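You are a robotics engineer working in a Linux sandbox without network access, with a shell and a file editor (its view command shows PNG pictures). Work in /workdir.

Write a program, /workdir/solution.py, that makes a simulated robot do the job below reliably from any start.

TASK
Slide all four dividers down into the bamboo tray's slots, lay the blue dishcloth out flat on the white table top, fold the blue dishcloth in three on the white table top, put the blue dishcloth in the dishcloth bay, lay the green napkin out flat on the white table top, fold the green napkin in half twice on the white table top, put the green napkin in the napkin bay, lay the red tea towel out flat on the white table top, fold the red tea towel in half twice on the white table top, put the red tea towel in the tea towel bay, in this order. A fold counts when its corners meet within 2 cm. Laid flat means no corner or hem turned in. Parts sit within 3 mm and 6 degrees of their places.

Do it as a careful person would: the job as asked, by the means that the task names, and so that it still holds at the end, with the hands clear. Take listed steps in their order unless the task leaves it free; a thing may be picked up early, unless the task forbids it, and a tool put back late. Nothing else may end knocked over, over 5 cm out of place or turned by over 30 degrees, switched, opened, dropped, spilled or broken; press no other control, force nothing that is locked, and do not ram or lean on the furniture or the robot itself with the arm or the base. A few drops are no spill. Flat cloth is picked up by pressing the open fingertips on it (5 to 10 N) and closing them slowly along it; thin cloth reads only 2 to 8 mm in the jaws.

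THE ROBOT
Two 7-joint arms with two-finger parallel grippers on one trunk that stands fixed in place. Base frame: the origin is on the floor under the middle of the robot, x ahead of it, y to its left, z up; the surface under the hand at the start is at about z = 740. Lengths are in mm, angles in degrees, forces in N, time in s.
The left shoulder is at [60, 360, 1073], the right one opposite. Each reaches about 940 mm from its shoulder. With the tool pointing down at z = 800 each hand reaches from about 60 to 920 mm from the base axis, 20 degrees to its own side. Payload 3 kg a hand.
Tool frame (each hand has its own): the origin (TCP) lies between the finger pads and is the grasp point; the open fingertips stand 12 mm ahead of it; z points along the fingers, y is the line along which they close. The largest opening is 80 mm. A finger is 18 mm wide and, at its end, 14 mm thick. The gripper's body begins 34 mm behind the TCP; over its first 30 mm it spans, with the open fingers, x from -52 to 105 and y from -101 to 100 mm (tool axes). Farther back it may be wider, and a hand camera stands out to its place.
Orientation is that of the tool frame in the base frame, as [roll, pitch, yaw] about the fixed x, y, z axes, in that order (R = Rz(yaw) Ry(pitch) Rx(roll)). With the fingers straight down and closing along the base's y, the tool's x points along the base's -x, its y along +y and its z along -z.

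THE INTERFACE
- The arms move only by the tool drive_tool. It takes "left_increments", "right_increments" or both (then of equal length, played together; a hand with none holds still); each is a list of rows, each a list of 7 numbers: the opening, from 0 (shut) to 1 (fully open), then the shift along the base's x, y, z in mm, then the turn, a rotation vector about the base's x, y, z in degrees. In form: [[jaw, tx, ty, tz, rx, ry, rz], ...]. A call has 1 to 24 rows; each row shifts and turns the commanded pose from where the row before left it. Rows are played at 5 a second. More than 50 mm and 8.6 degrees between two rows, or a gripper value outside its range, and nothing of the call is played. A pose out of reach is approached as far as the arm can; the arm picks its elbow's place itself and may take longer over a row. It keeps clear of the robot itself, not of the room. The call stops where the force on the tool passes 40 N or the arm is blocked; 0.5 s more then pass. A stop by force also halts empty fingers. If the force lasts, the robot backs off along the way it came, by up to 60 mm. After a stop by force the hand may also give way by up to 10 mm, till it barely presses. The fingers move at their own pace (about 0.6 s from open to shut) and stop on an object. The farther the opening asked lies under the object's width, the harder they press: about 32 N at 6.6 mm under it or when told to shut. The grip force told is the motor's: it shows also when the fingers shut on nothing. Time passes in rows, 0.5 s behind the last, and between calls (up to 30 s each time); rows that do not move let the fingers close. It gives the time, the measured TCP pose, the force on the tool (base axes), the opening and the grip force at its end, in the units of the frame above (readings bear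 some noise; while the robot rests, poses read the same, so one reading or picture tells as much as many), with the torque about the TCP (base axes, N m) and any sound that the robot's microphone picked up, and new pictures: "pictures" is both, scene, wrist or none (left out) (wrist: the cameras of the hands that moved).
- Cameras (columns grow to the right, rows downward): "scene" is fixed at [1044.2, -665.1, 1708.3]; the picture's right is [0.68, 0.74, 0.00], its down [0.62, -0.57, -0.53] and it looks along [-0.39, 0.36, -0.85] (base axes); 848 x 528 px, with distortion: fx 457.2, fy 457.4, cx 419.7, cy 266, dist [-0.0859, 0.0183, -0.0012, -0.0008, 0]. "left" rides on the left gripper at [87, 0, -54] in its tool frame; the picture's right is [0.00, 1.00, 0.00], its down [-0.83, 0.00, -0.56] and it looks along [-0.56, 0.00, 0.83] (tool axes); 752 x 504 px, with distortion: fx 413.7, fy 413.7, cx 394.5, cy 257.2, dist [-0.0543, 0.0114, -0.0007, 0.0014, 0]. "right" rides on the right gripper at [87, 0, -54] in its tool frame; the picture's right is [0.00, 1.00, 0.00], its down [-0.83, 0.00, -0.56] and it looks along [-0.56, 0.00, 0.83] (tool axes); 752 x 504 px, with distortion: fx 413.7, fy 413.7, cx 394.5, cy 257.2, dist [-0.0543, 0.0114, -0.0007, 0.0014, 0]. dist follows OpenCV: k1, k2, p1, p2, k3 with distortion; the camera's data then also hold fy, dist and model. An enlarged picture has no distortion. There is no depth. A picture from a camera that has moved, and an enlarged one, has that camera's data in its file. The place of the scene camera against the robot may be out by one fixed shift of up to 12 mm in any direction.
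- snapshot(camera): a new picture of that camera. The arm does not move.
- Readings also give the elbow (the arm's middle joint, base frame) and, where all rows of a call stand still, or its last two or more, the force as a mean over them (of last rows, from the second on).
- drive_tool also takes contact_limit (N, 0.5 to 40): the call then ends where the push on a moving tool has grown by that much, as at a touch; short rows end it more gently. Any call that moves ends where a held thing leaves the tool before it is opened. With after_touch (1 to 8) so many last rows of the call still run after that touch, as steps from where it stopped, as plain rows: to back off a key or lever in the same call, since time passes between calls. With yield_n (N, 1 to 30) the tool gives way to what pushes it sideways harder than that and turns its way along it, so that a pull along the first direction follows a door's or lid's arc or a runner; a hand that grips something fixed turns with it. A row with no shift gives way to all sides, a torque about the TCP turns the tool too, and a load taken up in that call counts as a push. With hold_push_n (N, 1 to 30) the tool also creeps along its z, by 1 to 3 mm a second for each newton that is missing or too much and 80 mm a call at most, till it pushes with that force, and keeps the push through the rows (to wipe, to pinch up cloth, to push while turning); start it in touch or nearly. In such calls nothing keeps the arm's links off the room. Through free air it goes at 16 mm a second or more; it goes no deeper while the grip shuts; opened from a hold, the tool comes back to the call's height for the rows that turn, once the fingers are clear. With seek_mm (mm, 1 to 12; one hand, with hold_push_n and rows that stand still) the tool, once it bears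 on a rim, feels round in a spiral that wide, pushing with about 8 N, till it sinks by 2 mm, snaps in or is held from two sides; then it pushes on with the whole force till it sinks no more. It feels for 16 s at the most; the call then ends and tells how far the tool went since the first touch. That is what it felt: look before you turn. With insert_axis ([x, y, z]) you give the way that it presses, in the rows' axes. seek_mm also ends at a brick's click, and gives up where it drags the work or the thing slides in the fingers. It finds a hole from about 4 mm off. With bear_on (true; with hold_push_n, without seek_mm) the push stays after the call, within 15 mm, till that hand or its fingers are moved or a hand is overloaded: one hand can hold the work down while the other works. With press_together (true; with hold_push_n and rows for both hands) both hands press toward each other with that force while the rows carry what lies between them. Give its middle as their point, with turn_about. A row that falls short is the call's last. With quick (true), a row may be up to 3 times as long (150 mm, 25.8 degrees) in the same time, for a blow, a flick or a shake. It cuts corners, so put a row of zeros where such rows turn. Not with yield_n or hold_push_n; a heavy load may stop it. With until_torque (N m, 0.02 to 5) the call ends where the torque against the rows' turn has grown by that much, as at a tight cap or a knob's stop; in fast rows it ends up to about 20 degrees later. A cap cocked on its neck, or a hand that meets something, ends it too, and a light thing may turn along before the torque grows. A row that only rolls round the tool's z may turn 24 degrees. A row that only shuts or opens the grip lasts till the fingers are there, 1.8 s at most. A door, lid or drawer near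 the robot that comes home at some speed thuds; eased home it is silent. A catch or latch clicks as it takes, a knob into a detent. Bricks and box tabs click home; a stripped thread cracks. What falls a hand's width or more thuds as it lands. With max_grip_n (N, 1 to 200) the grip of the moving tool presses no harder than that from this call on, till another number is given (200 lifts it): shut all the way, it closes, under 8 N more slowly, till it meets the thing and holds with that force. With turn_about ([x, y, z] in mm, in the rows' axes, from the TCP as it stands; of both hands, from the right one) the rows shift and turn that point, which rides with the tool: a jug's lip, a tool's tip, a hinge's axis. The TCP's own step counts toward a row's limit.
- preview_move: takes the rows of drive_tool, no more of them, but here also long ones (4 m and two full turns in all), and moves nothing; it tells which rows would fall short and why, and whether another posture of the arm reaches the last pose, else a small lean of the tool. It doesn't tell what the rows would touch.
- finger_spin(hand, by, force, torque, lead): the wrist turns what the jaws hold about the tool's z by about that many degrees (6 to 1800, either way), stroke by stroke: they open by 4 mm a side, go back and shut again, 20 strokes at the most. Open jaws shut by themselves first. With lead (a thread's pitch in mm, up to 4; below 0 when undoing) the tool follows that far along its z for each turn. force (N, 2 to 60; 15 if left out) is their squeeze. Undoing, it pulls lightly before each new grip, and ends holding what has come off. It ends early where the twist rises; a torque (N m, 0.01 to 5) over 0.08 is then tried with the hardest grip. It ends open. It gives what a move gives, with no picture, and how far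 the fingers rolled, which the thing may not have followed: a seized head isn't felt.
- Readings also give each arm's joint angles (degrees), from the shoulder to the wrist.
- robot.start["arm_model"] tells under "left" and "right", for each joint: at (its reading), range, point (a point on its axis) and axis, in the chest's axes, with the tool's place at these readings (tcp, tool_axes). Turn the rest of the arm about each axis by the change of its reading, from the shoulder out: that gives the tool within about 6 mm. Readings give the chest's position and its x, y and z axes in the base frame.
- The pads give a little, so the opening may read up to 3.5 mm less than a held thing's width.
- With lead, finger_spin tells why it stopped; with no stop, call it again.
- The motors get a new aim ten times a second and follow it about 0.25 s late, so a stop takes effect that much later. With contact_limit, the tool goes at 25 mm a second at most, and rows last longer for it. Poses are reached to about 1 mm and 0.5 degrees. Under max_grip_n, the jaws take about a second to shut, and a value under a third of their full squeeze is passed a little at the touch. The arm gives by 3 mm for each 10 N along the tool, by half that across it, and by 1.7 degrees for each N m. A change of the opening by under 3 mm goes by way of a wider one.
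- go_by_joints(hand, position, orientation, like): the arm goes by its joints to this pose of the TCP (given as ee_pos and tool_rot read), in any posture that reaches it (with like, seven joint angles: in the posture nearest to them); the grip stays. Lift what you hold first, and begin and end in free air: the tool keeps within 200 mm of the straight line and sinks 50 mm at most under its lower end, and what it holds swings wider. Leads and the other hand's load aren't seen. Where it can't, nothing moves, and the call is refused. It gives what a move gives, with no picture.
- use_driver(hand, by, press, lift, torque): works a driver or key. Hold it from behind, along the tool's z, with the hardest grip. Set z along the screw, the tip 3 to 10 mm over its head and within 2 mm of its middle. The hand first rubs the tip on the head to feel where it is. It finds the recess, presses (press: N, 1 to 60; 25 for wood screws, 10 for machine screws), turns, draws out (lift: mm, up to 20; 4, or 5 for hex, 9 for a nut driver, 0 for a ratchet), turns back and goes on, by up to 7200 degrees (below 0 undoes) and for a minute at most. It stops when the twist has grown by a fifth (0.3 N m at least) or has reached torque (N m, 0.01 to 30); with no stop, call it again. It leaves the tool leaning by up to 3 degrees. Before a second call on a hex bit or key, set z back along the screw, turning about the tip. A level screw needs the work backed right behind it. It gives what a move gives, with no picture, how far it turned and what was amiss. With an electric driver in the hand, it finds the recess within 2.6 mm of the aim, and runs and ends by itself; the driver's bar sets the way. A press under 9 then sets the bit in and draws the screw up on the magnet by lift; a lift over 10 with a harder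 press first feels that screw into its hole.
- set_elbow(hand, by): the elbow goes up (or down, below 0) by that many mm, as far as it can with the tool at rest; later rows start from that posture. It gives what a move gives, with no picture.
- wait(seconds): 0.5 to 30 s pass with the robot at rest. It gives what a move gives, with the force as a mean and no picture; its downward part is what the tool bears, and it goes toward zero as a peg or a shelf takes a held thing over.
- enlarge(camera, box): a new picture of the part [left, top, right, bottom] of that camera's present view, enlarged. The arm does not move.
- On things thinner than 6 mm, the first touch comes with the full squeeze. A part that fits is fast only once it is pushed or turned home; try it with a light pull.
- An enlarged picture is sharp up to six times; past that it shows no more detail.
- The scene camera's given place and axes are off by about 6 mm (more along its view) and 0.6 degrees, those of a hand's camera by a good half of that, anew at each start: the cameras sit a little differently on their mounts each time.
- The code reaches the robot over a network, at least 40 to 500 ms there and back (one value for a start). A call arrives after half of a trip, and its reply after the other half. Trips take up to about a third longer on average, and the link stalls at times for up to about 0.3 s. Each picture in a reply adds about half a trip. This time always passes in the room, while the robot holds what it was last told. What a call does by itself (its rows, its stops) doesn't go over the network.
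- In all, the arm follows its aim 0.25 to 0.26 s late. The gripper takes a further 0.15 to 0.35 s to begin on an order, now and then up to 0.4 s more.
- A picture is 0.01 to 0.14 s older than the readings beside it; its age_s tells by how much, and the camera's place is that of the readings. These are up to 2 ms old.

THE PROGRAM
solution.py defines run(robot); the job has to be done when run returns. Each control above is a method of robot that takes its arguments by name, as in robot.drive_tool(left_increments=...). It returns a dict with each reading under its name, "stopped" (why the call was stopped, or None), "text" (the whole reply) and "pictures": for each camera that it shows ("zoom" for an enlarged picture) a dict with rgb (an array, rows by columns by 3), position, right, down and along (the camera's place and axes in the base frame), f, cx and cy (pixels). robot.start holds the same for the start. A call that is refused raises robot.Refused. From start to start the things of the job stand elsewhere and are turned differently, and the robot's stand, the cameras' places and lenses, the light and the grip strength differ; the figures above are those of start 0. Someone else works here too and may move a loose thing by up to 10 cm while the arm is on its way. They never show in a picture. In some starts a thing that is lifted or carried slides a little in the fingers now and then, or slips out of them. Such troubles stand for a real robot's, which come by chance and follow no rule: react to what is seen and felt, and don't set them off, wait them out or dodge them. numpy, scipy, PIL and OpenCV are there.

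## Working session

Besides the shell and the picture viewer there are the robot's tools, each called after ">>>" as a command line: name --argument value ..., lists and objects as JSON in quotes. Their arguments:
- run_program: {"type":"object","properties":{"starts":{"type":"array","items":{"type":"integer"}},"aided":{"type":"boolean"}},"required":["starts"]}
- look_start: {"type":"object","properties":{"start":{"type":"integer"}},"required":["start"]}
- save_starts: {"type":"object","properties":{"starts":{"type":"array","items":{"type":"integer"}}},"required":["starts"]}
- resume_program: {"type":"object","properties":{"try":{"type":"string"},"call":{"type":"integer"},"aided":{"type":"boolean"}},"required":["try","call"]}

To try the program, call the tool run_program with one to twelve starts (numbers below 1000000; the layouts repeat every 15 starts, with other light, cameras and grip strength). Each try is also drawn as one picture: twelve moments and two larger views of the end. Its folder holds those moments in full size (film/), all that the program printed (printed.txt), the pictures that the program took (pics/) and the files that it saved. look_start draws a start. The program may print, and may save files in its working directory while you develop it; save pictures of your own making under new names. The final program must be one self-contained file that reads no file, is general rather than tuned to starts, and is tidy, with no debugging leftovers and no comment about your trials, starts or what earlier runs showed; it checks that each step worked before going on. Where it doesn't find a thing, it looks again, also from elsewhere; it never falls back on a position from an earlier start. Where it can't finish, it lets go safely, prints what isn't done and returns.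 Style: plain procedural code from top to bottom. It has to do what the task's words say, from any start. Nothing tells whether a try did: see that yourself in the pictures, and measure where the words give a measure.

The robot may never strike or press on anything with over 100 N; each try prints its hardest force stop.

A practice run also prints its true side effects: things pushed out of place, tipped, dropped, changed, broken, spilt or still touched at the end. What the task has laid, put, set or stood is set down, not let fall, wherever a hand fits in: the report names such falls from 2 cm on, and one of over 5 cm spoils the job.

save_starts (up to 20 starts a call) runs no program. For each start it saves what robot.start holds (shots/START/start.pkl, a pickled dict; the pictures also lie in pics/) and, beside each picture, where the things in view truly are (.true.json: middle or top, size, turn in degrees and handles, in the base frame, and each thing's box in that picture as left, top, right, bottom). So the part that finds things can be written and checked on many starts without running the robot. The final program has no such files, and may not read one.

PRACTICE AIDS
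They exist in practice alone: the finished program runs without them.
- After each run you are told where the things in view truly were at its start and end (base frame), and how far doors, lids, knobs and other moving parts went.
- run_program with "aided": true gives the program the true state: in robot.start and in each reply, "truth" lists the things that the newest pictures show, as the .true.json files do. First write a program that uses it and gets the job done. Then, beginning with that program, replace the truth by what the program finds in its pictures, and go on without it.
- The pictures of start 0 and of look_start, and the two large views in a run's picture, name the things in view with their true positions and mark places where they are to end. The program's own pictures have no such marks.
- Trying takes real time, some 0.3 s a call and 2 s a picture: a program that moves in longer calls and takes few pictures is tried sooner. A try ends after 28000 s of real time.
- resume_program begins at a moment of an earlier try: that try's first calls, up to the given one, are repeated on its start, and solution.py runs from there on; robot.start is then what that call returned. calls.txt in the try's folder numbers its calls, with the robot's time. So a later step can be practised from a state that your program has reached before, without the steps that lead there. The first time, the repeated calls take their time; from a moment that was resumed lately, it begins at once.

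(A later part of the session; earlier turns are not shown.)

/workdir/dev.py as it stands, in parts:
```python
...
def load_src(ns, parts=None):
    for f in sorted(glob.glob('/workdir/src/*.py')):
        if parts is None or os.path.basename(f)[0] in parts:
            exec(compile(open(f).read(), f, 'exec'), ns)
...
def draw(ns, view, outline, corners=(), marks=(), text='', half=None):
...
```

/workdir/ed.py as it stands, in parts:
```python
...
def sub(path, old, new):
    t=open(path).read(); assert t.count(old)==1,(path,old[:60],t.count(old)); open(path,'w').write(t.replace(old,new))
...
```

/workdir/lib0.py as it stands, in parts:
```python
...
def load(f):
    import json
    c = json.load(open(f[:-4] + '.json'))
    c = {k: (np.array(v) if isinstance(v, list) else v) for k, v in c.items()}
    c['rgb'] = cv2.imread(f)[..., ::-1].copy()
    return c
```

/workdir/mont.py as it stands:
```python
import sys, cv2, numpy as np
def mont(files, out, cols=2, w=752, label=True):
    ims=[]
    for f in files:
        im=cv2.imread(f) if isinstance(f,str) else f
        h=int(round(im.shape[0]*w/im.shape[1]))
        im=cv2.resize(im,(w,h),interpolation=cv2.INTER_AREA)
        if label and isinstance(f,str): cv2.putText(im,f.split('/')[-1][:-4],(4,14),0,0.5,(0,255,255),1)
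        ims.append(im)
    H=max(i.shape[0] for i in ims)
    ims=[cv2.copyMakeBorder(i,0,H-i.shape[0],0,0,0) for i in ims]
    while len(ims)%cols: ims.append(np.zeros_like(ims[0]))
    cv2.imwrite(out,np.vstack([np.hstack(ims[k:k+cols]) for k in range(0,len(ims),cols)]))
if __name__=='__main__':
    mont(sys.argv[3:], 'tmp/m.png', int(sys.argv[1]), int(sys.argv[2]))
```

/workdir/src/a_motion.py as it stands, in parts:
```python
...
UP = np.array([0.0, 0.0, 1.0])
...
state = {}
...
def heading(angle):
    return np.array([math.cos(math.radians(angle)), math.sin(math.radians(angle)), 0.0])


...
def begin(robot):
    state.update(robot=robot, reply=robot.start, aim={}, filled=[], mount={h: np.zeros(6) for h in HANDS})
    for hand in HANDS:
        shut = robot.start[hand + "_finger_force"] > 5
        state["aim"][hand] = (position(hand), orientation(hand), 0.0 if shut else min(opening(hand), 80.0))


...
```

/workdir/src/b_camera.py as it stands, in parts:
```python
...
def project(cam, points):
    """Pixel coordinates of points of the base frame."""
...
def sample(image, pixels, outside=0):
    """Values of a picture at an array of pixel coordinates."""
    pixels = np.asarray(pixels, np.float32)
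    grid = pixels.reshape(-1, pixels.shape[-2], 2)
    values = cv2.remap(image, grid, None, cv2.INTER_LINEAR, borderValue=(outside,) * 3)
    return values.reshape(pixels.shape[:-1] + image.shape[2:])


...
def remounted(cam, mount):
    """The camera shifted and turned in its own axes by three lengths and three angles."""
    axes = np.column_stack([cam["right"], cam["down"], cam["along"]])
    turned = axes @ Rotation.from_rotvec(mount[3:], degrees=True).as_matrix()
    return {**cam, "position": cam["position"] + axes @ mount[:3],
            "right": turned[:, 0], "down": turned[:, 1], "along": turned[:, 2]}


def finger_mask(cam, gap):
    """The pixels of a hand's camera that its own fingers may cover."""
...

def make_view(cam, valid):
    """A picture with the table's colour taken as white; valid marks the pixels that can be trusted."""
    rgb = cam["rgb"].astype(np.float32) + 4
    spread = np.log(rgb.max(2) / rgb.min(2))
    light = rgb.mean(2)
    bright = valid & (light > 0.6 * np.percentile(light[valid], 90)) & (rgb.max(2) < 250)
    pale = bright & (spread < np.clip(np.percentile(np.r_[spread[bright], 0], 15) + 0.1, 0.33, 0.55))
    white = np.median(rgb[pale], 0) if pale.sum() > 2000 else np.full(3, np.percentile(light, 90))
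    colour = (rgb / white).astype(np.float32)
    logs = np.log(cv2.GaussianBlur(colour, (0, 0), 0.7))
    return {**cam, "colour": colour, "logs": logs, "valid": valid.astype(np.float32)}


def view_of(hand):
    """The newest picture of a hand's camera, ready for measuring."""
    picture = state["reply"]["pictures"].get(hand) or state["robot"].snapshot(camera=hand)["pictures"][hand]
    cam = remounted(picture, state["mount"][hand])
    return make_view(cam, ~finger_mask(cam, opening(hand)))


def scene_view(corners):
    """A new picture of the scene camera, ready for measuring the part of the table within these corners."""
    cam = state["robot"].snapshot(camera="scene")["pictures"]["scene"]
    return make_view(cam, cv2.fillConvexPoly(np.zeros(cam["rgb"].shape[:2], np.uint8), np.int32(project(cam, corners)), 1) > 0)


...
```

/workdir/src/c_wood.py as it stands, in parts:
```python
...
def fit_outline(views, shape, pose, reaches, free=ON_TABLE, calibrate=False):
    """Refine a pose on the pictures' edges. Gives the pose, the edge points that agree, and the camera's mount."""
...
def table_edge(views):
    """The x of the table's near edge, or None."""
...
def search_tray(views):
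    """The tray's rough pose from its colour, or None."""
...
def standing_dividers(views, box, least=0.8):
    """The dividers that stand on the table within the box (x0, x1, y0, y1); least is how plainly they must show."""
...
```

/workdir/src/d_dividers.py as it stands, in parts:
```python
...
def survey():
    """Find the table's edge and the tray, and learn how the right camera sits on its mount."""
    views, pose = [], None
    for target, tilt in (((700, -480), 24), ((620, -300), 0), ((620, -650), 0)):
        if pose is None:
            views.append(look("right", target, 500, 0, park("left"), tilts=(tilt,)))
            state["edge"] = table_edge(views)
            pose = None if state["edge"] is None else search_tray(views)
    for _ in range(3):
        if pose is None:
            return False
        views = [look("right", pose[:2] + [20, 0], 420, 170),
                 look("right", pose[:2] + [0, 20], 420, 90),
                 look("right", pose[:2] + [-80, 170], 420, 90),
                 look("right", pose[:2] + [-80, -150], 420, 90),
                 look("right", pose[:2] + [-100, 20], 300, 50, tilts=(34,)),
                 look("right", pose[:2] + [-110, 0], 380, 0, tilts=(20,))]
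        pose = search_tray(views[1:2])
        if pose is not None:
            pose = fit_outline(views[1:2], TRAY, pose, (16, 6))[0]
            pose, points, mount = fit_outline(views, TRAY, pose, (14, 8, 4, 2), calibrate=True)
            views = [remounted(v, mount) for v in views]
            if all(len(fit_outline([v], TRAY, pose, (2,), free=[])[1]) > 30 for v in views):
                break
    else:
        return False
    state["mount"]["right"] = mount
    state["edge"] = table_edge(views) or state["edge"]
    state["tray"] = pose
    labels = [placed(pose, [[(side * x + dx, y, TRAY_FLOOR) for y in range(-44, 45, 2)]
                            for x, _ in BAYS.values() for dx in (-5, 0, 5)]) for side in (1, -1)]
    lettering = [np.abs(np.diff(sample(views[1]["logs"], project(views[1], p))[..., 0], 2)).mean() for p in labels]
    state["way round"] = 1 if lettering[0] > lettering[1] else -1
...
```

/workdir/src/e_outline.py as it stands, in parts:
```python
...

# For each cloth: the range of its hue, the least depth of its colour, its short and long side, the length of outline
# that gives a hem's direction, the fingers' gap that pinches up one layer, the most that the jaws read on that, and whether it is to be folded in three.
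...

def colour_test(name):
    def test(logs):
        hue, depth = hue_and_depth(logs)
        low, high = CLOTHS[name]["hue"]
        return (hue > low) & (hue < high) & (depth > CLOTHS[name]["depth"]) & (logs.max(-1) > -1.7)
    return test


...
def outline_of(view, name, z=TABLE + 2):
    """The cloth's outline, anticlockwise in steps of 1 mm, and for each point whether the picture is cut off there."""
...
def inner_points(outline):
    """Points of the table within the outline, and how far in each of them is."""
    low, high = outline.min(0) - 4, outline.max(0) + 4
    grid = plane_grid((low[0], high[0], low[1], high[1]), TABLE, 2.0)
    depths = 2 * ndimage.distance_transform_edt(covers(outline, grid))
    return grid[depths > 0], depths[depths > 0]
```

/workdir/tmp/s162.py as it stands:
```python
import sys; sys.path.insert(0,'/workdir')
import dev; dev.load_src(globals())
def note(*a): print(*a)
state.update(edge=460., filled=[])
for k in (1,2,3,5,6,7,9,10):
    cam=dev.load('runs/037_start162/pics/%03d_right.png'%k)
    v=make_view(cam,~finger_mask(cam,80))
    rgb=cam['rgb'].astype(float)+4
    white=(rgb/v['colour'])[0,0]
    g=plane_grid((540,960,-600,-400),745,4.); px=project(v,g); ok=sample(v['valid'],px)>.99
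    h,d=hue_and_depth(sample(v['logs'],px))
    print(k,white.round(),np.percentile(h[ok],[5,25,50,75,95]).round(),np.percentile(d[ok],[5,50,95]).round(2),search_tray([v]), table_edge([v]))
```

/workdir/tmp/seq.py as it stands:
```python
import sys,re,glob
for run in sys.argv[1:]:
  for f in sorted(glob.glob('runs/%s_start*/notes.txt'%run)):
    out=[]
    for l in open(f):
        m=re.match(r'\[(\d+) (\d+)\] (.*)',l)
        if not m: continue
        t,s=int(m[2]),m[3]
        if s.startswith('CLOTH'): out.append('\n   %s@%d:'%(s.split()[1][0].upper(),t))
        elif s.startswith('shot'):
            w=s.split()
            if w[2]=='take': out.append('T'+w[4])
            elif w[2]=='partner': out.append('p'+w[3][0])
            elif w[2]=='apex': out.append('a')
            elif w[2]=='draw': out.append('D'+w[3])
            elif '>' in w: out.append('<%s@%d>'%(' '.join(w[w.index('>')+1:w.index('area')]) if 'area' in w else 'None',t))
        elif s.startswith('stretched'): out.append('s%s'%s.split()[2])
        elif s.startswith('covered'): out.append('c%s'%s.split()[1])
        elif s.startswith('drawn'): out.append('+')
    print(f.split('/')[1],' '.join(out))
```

View /workdir/tmp/m2.png

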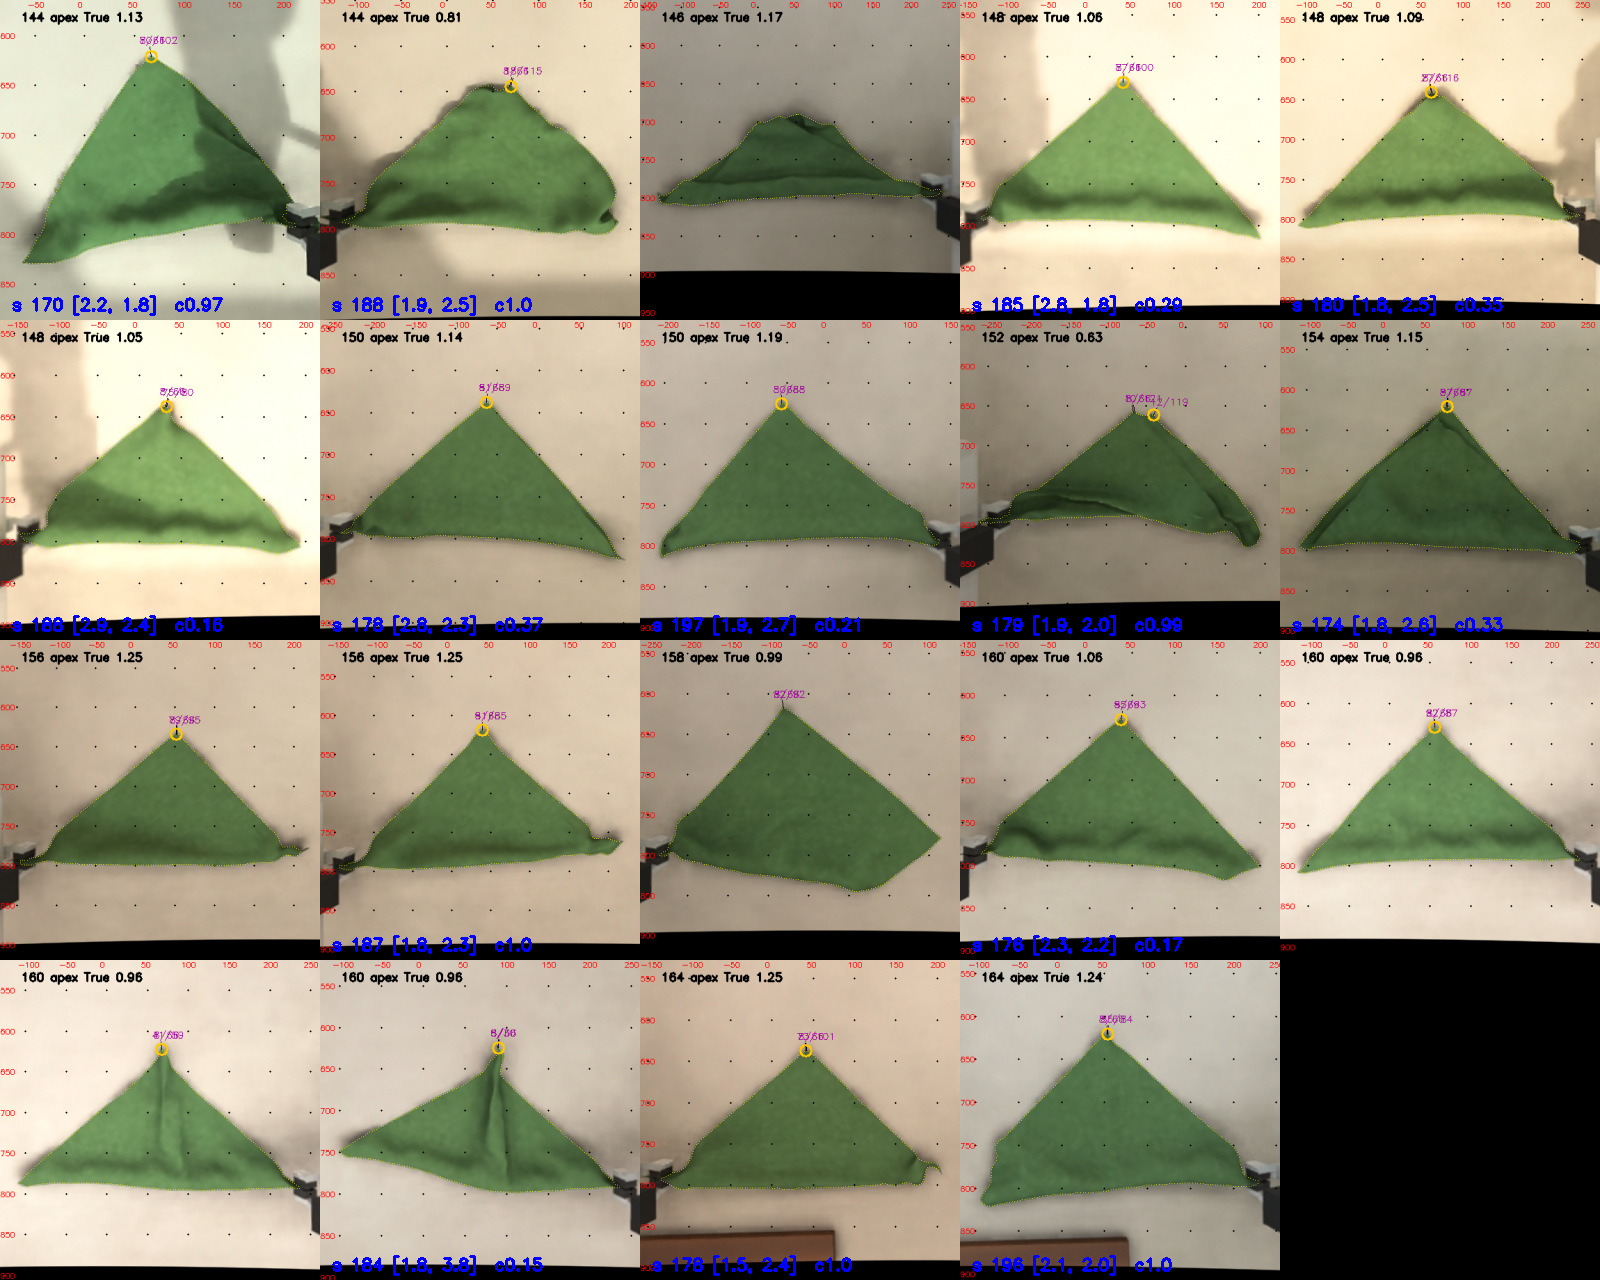

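View /workdir/tmp/m.png

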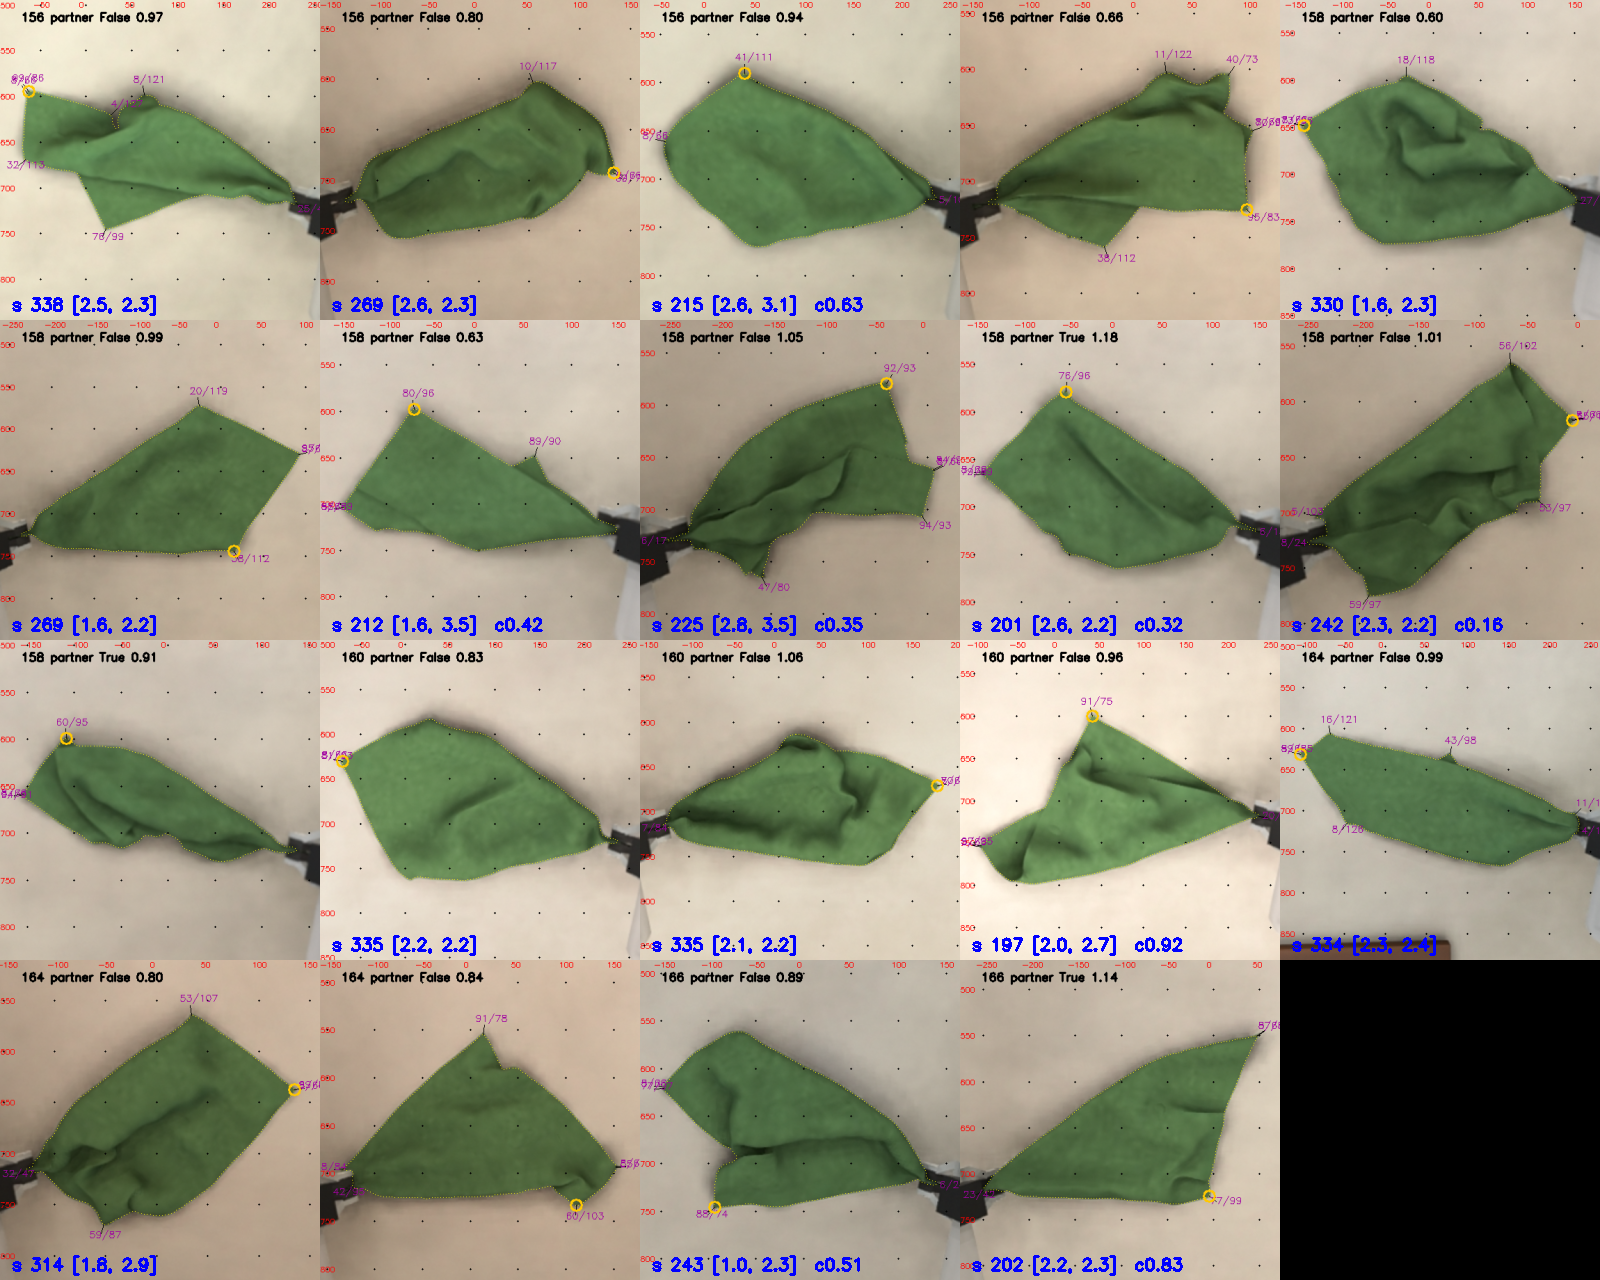

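```bash
cd /workdir && for r in 028 029 030 031 032 033 034; do python3 tmp/seq.py $r 2>/dev/null | grep "B@" | cut -c1-230; done; for d in runs/03[67]_start*; do grep -q "CLOTH green" $d/notes.txt && grep stretched $d/notes.txt | awk '$5>245{printf "%s>%s ",$4,$5}'; done; cat ed.py; cat fake4.py | head -70
```

```text
   B@183: T60) p( s333 p( p( p( p( T60) s204 D0.67 + <flat@376> <crumpled@401> T60) s216
   B@205: T60) p( s335 p( s329 p( s331 p( s332 p( s336 p( s333 p( p( p( s333 p( s333 p( s330 p( p( p( p( T60) s207 T42)
   B@536: T60) p( s221 D0.74 + T60) s222 D0.70 + T60) s224 D0.70 + T60) s222 D0.66 + T60) s197 D0.62 + T60) s218 D0.71 + T60) s223 D0.73 + T60)
   B@483: T60) p( s334 p( p( p( p( T60) p( s165 p( s143 p( T60) p( s300 p( p( p( p( T60) s211 D0.62 + T60)
   B@245: T0.45 pF s333 pT s182 pF s333 pT s174 pF s336 pF s334 pT s173 pF s331 pF s178 pF s335 pT s333 pF s180 pF s336 pT pT 
   B@188: T0.48 pF s333 pT s198 c1.0 D0.75 + D0.99 + T0.99 s186 pF s330 pT T0.51 s148 pF s309 pT s313 pT s320 pF s176 pF s334 pT 
   B@459: T0.47 pF s334 pT s187 pF s335 pT pT s176 pF s188 pF s329 pT T0.57 pF s197 pF s207 c0.16 pF s280 pT pT pT 
   B@168: T0.45 pF s339 pT s168 pF s326 pT s167 pF s169 pF s321 pT T0.61 s170 c0.96 D0.63 + T0.88 s188 pF s333 pT s170 pF s282 pF s288 
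   B@179: T0.47 pF s191 c0.98 D0.65 + D0.98 + T0.99 s185 pF s330 pT pT s323 pT s170 pF s335 pT pT pT pT T0.53 pF s328 pT s175 pF 
   B@203: T0.46 pF s335 pT s206 c0.94 D0.80 + <flat@333> <folded@358> <in its bay@389> 
   B@174: T0.46 pF s334 pT s182 pF s332 pT s176 pF s336 pF s178 pF s334 pT s174 pF s335 pT s173 pF s334 pF s182 pF s335 pT 
   B@170: T0.45 pF s218 c1.0 D0.77 + <flat@283> <crumpled@306> T0.94 s186 pF s333 pF s169 pF s333 pT s194 c1.0 D0.60 + T0.61 pF s336 pT s179 pF s335 pF s177 
   B@198: T0.45 pF s335 pT s188 c1.0 D0.74 + D0.95 + T0.95 s188 pF s334 pT pT pT s318 pF s173 pF s335 pT pT s328 pF s177 pF s337 pT T0.49 
   B@226: T0.48 pF s334 pT pT s175 pF s334 pT s179 pF s333 pF s175 pF s330 pT pT s300 pF s170 pF s333 pT pT 
   B@151: T0.45 pF s335 pT s186 pF s177 pF s324 pT s192 c1.0 D0.72 + <flat@375> <folded@399> <in its bay@431> 
   B@261: T0.45 pF s333 pT s167 pF s333 pT s173 pF s211 c0.0 pF s203 c0.0 pT s197 c0.0 pT s195 c0.0 pF T0.29 pF s331 pT s171 pF s334 
   B@52: T0.45 pF s336 a s203 c1.0 D0.74 + <flat@191> <crumpled@217> T0.36 pF s206 c0.79 D0.60 + <flat@305> <crumpled@332> T0.37 pF s207 c0.0 pT s183 c0.56 pF s282 pT s320 a s153 c0.98 D0.67 + T0.90 s191 c1.0 D0.77 + <flat@636> <f
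   B@35: T0.44 pF s333 a s183 c1.0 D0.73 + <flat@171> <folded@196> T0.33 pF s276 pT s326 a s153 c1.0 D0.65 + T0.88 s184 c1.0 D0.77 + <flat@401> <folded@425> T0.34 pF s328 a s170 c1.0 D0.74 + <flat@530> <folded@554> T0.35 pF s283 p
250>291 270>302 197>246 230>254 279>315 299>336 296>334 286>334 294>335 301>337 194>330 211>251 324>339 242>267 220>250 287>338 239>269 247>330 228>269 283>335 278>335 314>334 243>314 import re
def sub(path, old, new):
    t=open(path).read(); assert t.count(old)==1,(path,old[:60],t.count(old)); open(path,'w').write(t.replace(old,new))
def func(path, name, new):
    t=open(path).read()
    m=re.search(r'^def %s\(.*?(?=^\n\n(?:def |# |[A-Z])|\Z)'%name,t,re.S|re.M); assert m,(name)
    open(path,'w').write(t[:m.start()]+new.strip('\n')+'\n'+t[m.end():])
"""Kinematic dry run of the cloth stage on scripted outlines: catches crashes, rows out of reach and hands too close."""
import sys, os, glob, fake, numpy as np, dev, cv2
from scipy.spatial.transform import Rotation
os.makedirs('/workdir/tmp/dry', exist_ok=True); os.chdir('/workdir/tmp/dry')
ns = {}; dev.load_src(ns); dev.hooks(ns, False); st = ns['state']; h_ = ns['heading']
name = list(ns['CLOTHS'])[int(sys.argv[1])]; ty = float(sys.argv[2]); portrait = len(sys.argv) > 3
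f = fake.Fake('/workdir/runs/027_start90', 0, lambda s, h: 2.0); d = f.drive_tool
taut = []
def drive(**kw):
    if kw.get('contact_limit') == 2.5:
        want = taut.pop(0); now = f.r['left_ee_pos'][1] - f.r['right_ee_pos'][1]; e = (want + 8 - now) / 2
        kw['left_increments'] = [[0, 0, e / 4, 0, 0, 0, 0]] * 4; kw['right_increments'] = [[0, 0, -e / 4, 0, 0, 0, 0]] * 4
    for h in ('left', 'right'):
        p = np.array(f.r[h + '_ee_pos']); R = Rotation.from_euler('xyz', f.r[h + '_tool_rot'], degrees=True); worst = (0,); lean = (0,); low = (999,)
        for row in kw.get(h + '_increments', []):
            p = p + row[1:4]; R = Rotation.from_rotvec(row[4:], degrees=True) * R; M = R.as_matrix()
            m = ns['reach_margin'](h, p, M); l = round(np.degrees(np.arccos(np.clip(-M[2, 2], -1, 1))))
            if m < worst[0]: worst = (m, p.round(), l)
            if l > lean[0] and row[0] == 0: lean = (l, p.round())
            z = min((p + M @ c)[2] for c in [(x, y, -34) for x in (-32, 32) for y in (-100, 100)] + [(105, y, -34) for y in (-30, 30)])
            if z < low[0]: low = (round(z), p.round(), l)
        if worst[0] < -2: print('   OUT OF REACH', h, worst, sys._getframe(2).f_code.co_name)
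        if lean[0] > 30: print('   lean', h, lean, sys._getframe(2).f_code.co_name)
        if low[0] < 755: print('   LOW BODY', h, low, sys._getframe(2).f_code.co_name)
    kw.pop('pictures', None); r = d(**kw); r['left_force'] = r['right_force'] = [0, 0, 7.]
    if kw.get('contact_limit') == 2.5: r['stopped'] = 'taut'
    return r
f.drive_tool = drive; f.wait = lambda **kw: f.r
ns['begin'](f); st.update(edge=460, tray=np.array([752, ty, 740, 0, 0, 0.]), filled=[0, 1, 2, 3]); st['way round'] = 1; st['home'] = st['tray'].copy()
y0 = ns['work_place'](0)[1]
def poly(q):
    q = [np.array([*p[:2], 742.]) for p in q]; n = len(q)
    if np.cross(q[1] - q[0], q[2] - q[1])[2] < 0: q = q[::-1]
    o = np.vstack([np.linspace(q[i], q[(i + 1) % n], int(np.linalg.norm(q[i] - q[(i + 1) % n])), endpoint=False) for i in range(n)])
    return ns['ndimage'].gaussian_filter1d(o, 1.5, axis=0, mode='wrap'), np.zeros(len(o), bool)
def rect(c, a, la, lb):
    return poly([np.array([*c, 742.]) + sa * la / 2 * h_(a) + sb * lb / 2 * h_(a + 90) for sa, sb in ((-1, -1), (1, -1), (1, 1), (-1, 1))])
a, b = ns['CLOTHS'][name]['sides']; D = np.hypot(a, b); A, B = (b, a) if portrait else (a, b)
def holder(): return [h for h in ns['HANDS'] if ns['has_cloth'](h)][0]
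def kite():
    h = holder(); p = ns['position'](h); t = -102 * ns['SIDE'][h]
    return poly([p, p + (D - 20) * h_(t), p + (a - 15) * h_(t + 35 * ns['SIDE'][h])])
def apex():
    h = holder(); p = ns['position'](h); t = -90 * ns['SIDE'][h]
    return poly([p, p + (D - 40) * h_(t), p + (b - 20) * h_(t - np.degrees(np.arctan2(a, b)) * ns['SIDE'][h])])
taut += [D - 40, B - 35]
line = min(ns['bay_place'](name)[0], 735)
script = [lambda: rect((700, y0 + 300), 20, 110, 130), kite, apex, lambda: rect((455 + (A - 50) / 2, y0), 0, A - 50, B),
          lambda: rect(((533 if name[0] == 'b' else 473 if portrait else 492) + A / 2, y0), 1, A, B)]
if name[0] == 'b': script += [lambda: rect((575, y0), 0, 85, 250)] * 2 + [lambda: rect(ns['bay_place'](name)[:2], 0, 85, 250)]
else: script += [lambda: rect((665, y0 + 20), 45, b, a / 2)] + [lambda: rect((670 - b / 4, y0), 0, b / 2, a / 2)] * 2 + [lambda: rect(ns['bay_place'](name)[:2], 90, b / 2, a / 2)]
it = iter(script); ns['outline_of'] = lambda *a: next(it)(); ns['view_of'] = lambda h: None; ns['locate_tray'] = lambda: 1
ns["holds"] = lambda *a: True; ns["sample"] = lambda *a: np.zeros((3, 3, 3)); ns["project"] = lambda *a: 0; ns["view_of"] = lambda h: {"logs": 0}; ns["share_on_table"] = lambda *a: 1.0
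st['by end'] = bool(os.environ.get('END'))
print(ns['put_away'](name), f.r['right_ee_pos'], st['tray'])
```

```bash
cd /workdir && cp -r src old/src_1330 && cat > tmp/e1.py <<'E'
import sys; sys.path.insert(0,'/workdir')
from ed import *
import re
sub('src/b_camera.py','''    colour = (rgb / white).astype(np.float32)
''','''    colour = (rgb / white).astype(np.float32)
    # An overexposed channel is at least as bright as the others, and red outshines green on anything yellowish.
    least = np.repeat(colour.max(2, keepdims=True), 3, 2)
    least[..., 0] = np.maximum(least[..., 0], colour[..., 1] * (colour[..., 1] / colour[..., 2]) ** 0.6)
    colour = np.where(rgb > 252, least, colour)
''')
sub('src/d_dividers.py','''        pose = search_tray(views[1:2])
        if pose is not None:
            pose = fit_outline(views[1:2], TRAY, pose, (16, 6))[0]
            pose, points, mount = fit_outline(views, TRAY, pose, (14, 8, 4, 2), calibrate=True)
            views = [remounted(v, mount) for v in views]
            if all(len(fit_outline([v], TRAY, pose, (2,), free=[])[1]) > 30 for v in views):
                break
''','''        pose = next(p for p in (search_tray(views[1:2]), search_tray(views), pose) if p is not None)
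        pose = fit_outline(views[1:2], TRAY, pose, (16, 6))[0]
        pose, points, mount = fit_outline(views, TRAY, pose, (14, 8, 4, 2), calibrate=True)
        views = [remounted(v, mount) for v in views]
        if all(len(fit_outline([v], TRAY, pose, (2,), free=[])[1]) > least for v in views):
            break
''')
sub('src/d_dividers.py','''    for _ in range(3):
        if pose is None:
            return False
        views = [look''','''    if pose is None:
        return False
    for least in (30, 30, 20, 12):
        views = [look''')
E
python3 tmp/e1.py; cat >> tmp/s162.py <<'E'
views=[]
for k in (3,5,6,7,9,10):
    cam=dev.load('runs/037_start162/pics/%03d_right.png'%k); views.append(make_view(cam,~finger_mask(cam,80)))
pose=search_tray(views)
pose = fit_outline(views[1:2], TRAY, pose, (16, 6))[0]
pose, points, mount = fit_outline(views, TRAY, pose, (14, 8, 4, 2), calibrate=True)
views = [remounted(v, mount) for v in views]
print(pose.round(1),mount.round(2),[len(fit_outline([v], TRAY, pose, (2,), free=[])[1]) for v in views],table_edge(views))
state['tray']=pose
print(standing_dividers(views,(460,1000,-400,100)))
for i,v in enumerate(views):
    im=np.uint8(np.clip(v['colour'][...,::-1]*140,0,255)); im2=im.copy()
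    for t,c in ((is_bamboo,(0,200,255)),(is_table,(255,255,255)),(is_walnut,(0,0,120)),(colour_test('blue dishcloth'),(255,0,0)),(colour_test('green napkin'),(0,255,0))): im2[t(v['logs'])]=c
    cv2.imwrite('tmp/o%d.png'%i,im); cv2.imwrite('tmp/o%db.png'%i,im2)
E
python3 tmp/s162.py; python3 mont.py 4 400 tmp/o[0-5].png tmp/o[0-5]b.png
```

```text
1 [221. 189. 161.] [56. 59. 59. 59. 59.] [0.23 0.32 0.48] [ 758. -558.  740.    0.    0.    0.] 466.0
2 [213. 182. 157.] [59. 59. 59. 59. 60.] [0.29 0.37 0.49] [ 758. -558.  740.    0.    0.    0.] 464.0
3 [229. 195. 165.] [56. 59. 59. 59. 59.] [0.27 0.38 0.54] [ 742. -558.  740.    0.    0.    0.] None
5 [210. 179. 148.] [56. 59. 59. 59. 59.] [0.23 0.33 0.46] [ 766. -558.  740.    0.    0.    0.] 466.0
6 [208. 177. 150.] [55. 59. 59. 59. 59.] [0.25 0.35 0.48] [ 758. -558.  740.    0.    0.    0.] 466.0
7 [219. 187. 159.] [57. 59. 59. 59. 59.] [0.28 0.38 0.5 ] [ 758. -550.  740.    0.    0.    0.] 466.0
9 [177. 177. 163.] [56. 59. 59. 59. 59.] [0.26 0.36 0.53] [ 758. -534.  740.    0.    0.    0.] 464.0
10 [228. 196. 168.] [56. 59. 59. 59. 59.] [0.24 0.34 0.52] [ 758. -550.  740.    0.    0.    0.] 466.0
[ 7.541e+02 -5.542e+02  7.400e+02  2.000e-01  0.000e+00  0.000e+00] [-1.92  1.15 -6.05  0.14  0.04 -0.39] [91, 101, 51, 64, 100, 78] 464.0
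[array([ 841.05811949, -255.49594132,  760.5       ,   71.98682788,
          0.        ,    0.        ])]
```

View /workdir/tmp/m.png

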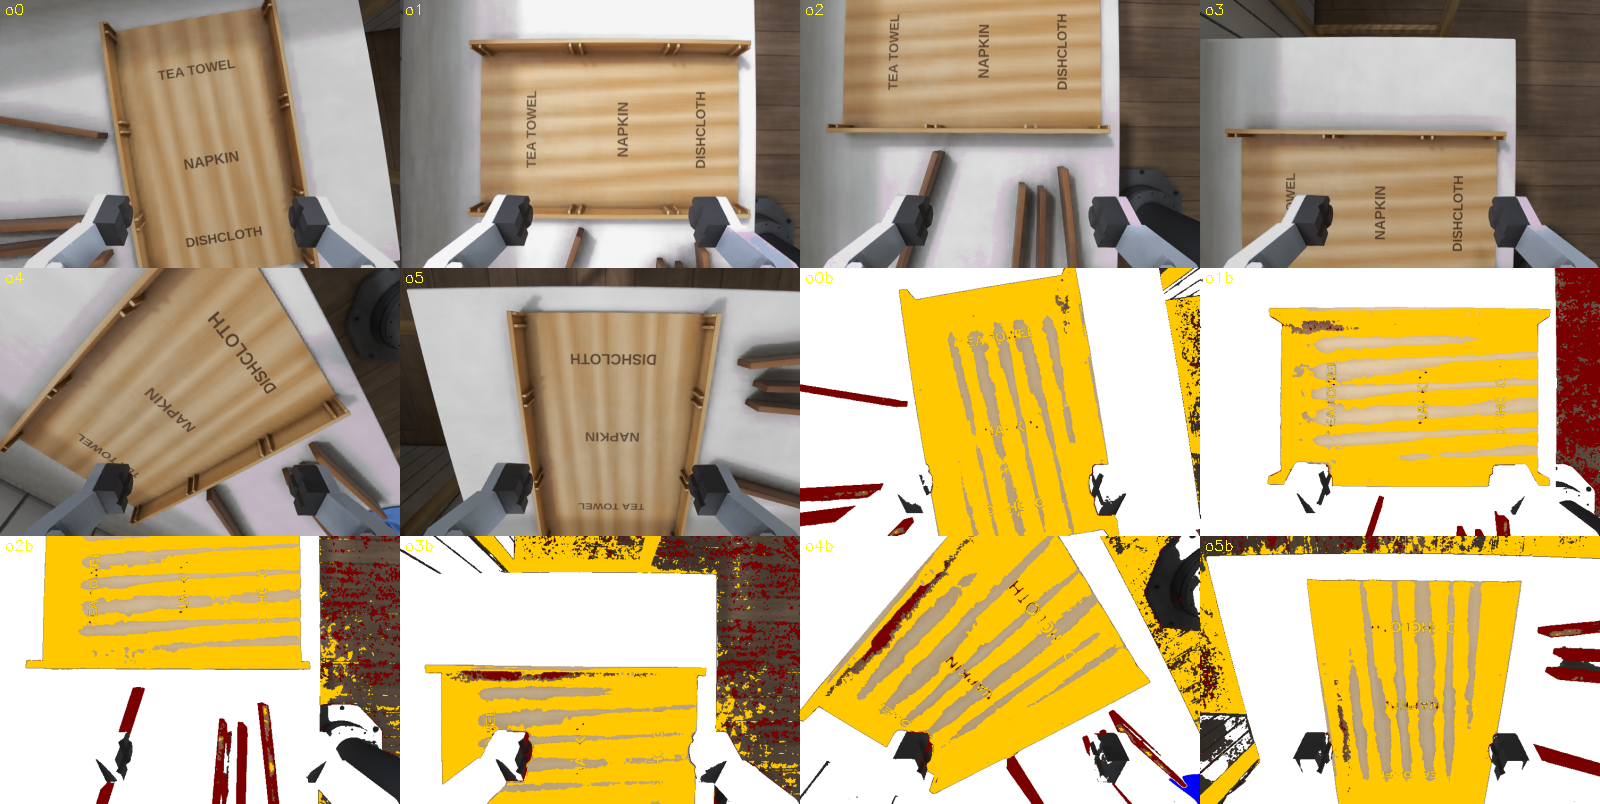

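```bash
cd /workdir && cat > tmp/e2.py <<'E'
import sys; sys.path.insert(0,'/workdir')
from ed import *
import re
sub('src/b_camera.py','def make_view(cam, valid):','def make_view(camera, cam, valid):')
sub('src/b_camera.py','''    white = np.median(rgb[pale], 0) if pale.sum() > 2000 else np.full(3, np.percentile(light, 90))
    colour = (rgb / white).astype(np.float32)
''','''    if pale.sum() > 2000:
        state["white"][camera] = np.median(rgb[pale], 0)
    colour = (rgb / state["white"].get(camera, np.percentile(light, 90))).astype(np.float32)
''')
sub('src/b_camera.py','return make_view(cam, ~finger','return make_view(hand, cam, ~finger')
sub('src/b_camera.py','''    return make_view(cam, cv2.fillConvexPoly(np.zeros(cam["rgb"].shape[:2], np.uint8), np.int32(project(cam, corners)), 1) > 0)''',
'''    within = cv2.fillConvexPoly(np.zeros(cam["rgb"].shape[:2], np.uint8), np.int32(project(cam, corners)), 1)
    return make_view("scene", cam, within > 0)''')
sub('src/a_motion.py','filled=[], mount','filled=[], white={}, mount')
t=open('src/e_outline.py').read()
a=t.index('# For each cloth'); b=t.index('def colour_test')
t=t[:a]+'''# For each cloth: the range of its hue and the least depth of its colour, its short and long side, the length of outline
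# that gives a hem's direction, the fingers' gap that pinches up one layer, how far beside a corner it is taken so that
# its other corners don't hang on one another, and whether it is to be folded in three.
CLOTHS = {
    "blue dishcloth": dict(hue=(-160, -100), depth=0.24, sides=(250, 250), leg=12, gap=49, beside=0, thirds=True),
    "green napkin": dict(hue=(105, 165), depth=0.2, sides=(250, 250), leg=12, gap=42, beside=58, thirds=False),
    "red tea towel": dict(hue=(-20, 20), depth=0.15, sides=(260, 370), leg=24, gap=42, beside=0, thirds=False),
}


'''+t[b:]
t+='''

def weave_of(view, outline):
    """The bearing, give or take right angles, along which the checks run on the cloth's top layer."""
    points, depths = inner_points(outline)
    points = points[depths > min(12, depths.max() / 2)][::2]
    shade = [sample(view["logs"], project(view, points + 2 * UP + 3 * heading(angle)))[:, 1] for angle in (0, 180, 90, 270)]
    slopes = shade[0] - shade[1] + 1j * (shade[2] - shade[3])
    return np.angle((slopes ** 4 / (np.abs(slopes) ** 2 + 1e-9)).sum(), deg=True) / 4
'''
open('src/e_outline.py','w').write(t)
E
python3 tmp/e2.py; grep -n "make_view" src/*.py; cat > tmp/wv.py <<'E'
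import sys,glob,re,json; sys.path.insert(0,'/workdir')
import dev; dev.load_src(globals())
state.update(edge=460., filled=[],white={},tray=np.array([752,-505,740,0,0,0.])); state['way round']=1
ims=[]
for k in (157,159,161,163,165,167):
  for f in sorted(glob.glob('runs/037_start%d/pics/*t.png'%k)):
    cam=dev.load(f)
    if not(1205<cam['position'][2]<1235 and 570<cam['position'][0]<610 and cam['along'][2]<-.98): continue
    v=make_view('x',cam,~finger_mask(cam,80)); o,c=outline_of(v,'red tea towel')
    if o is None or o[:,0].max()<790 or np.ptp(o[:,1])<390: continue
    holder='right' if 'left' in f else 'left'
    w=weave_of(v,o); s=SIDE[holder]*math.sin(math.radians(4*w))
    ims.append(dev.draw(globals(),v,o,text='%d %s %.0f %.2f %s'%(k,holder,w%90,s,'short' if s>0 else 'long')))
while len(ims)%4: ims.append(ims[0]*0)
cv2.imwrite('tmp/m.png',np.vstack([np.hstack(ims[i:i+4]) for i in range(0,len(ims),4)]))
E
python3 tmp/wv.py
```

```text
src/b_camera.py:54:def make_view(camera, cam, valid):
src/b_camera.py:76:    return make_view(hand, cam, ~finger_mask(cam, opening(hand)))
src/b_camera.py:83:    return make_view("scene", cam, within > 0)
```

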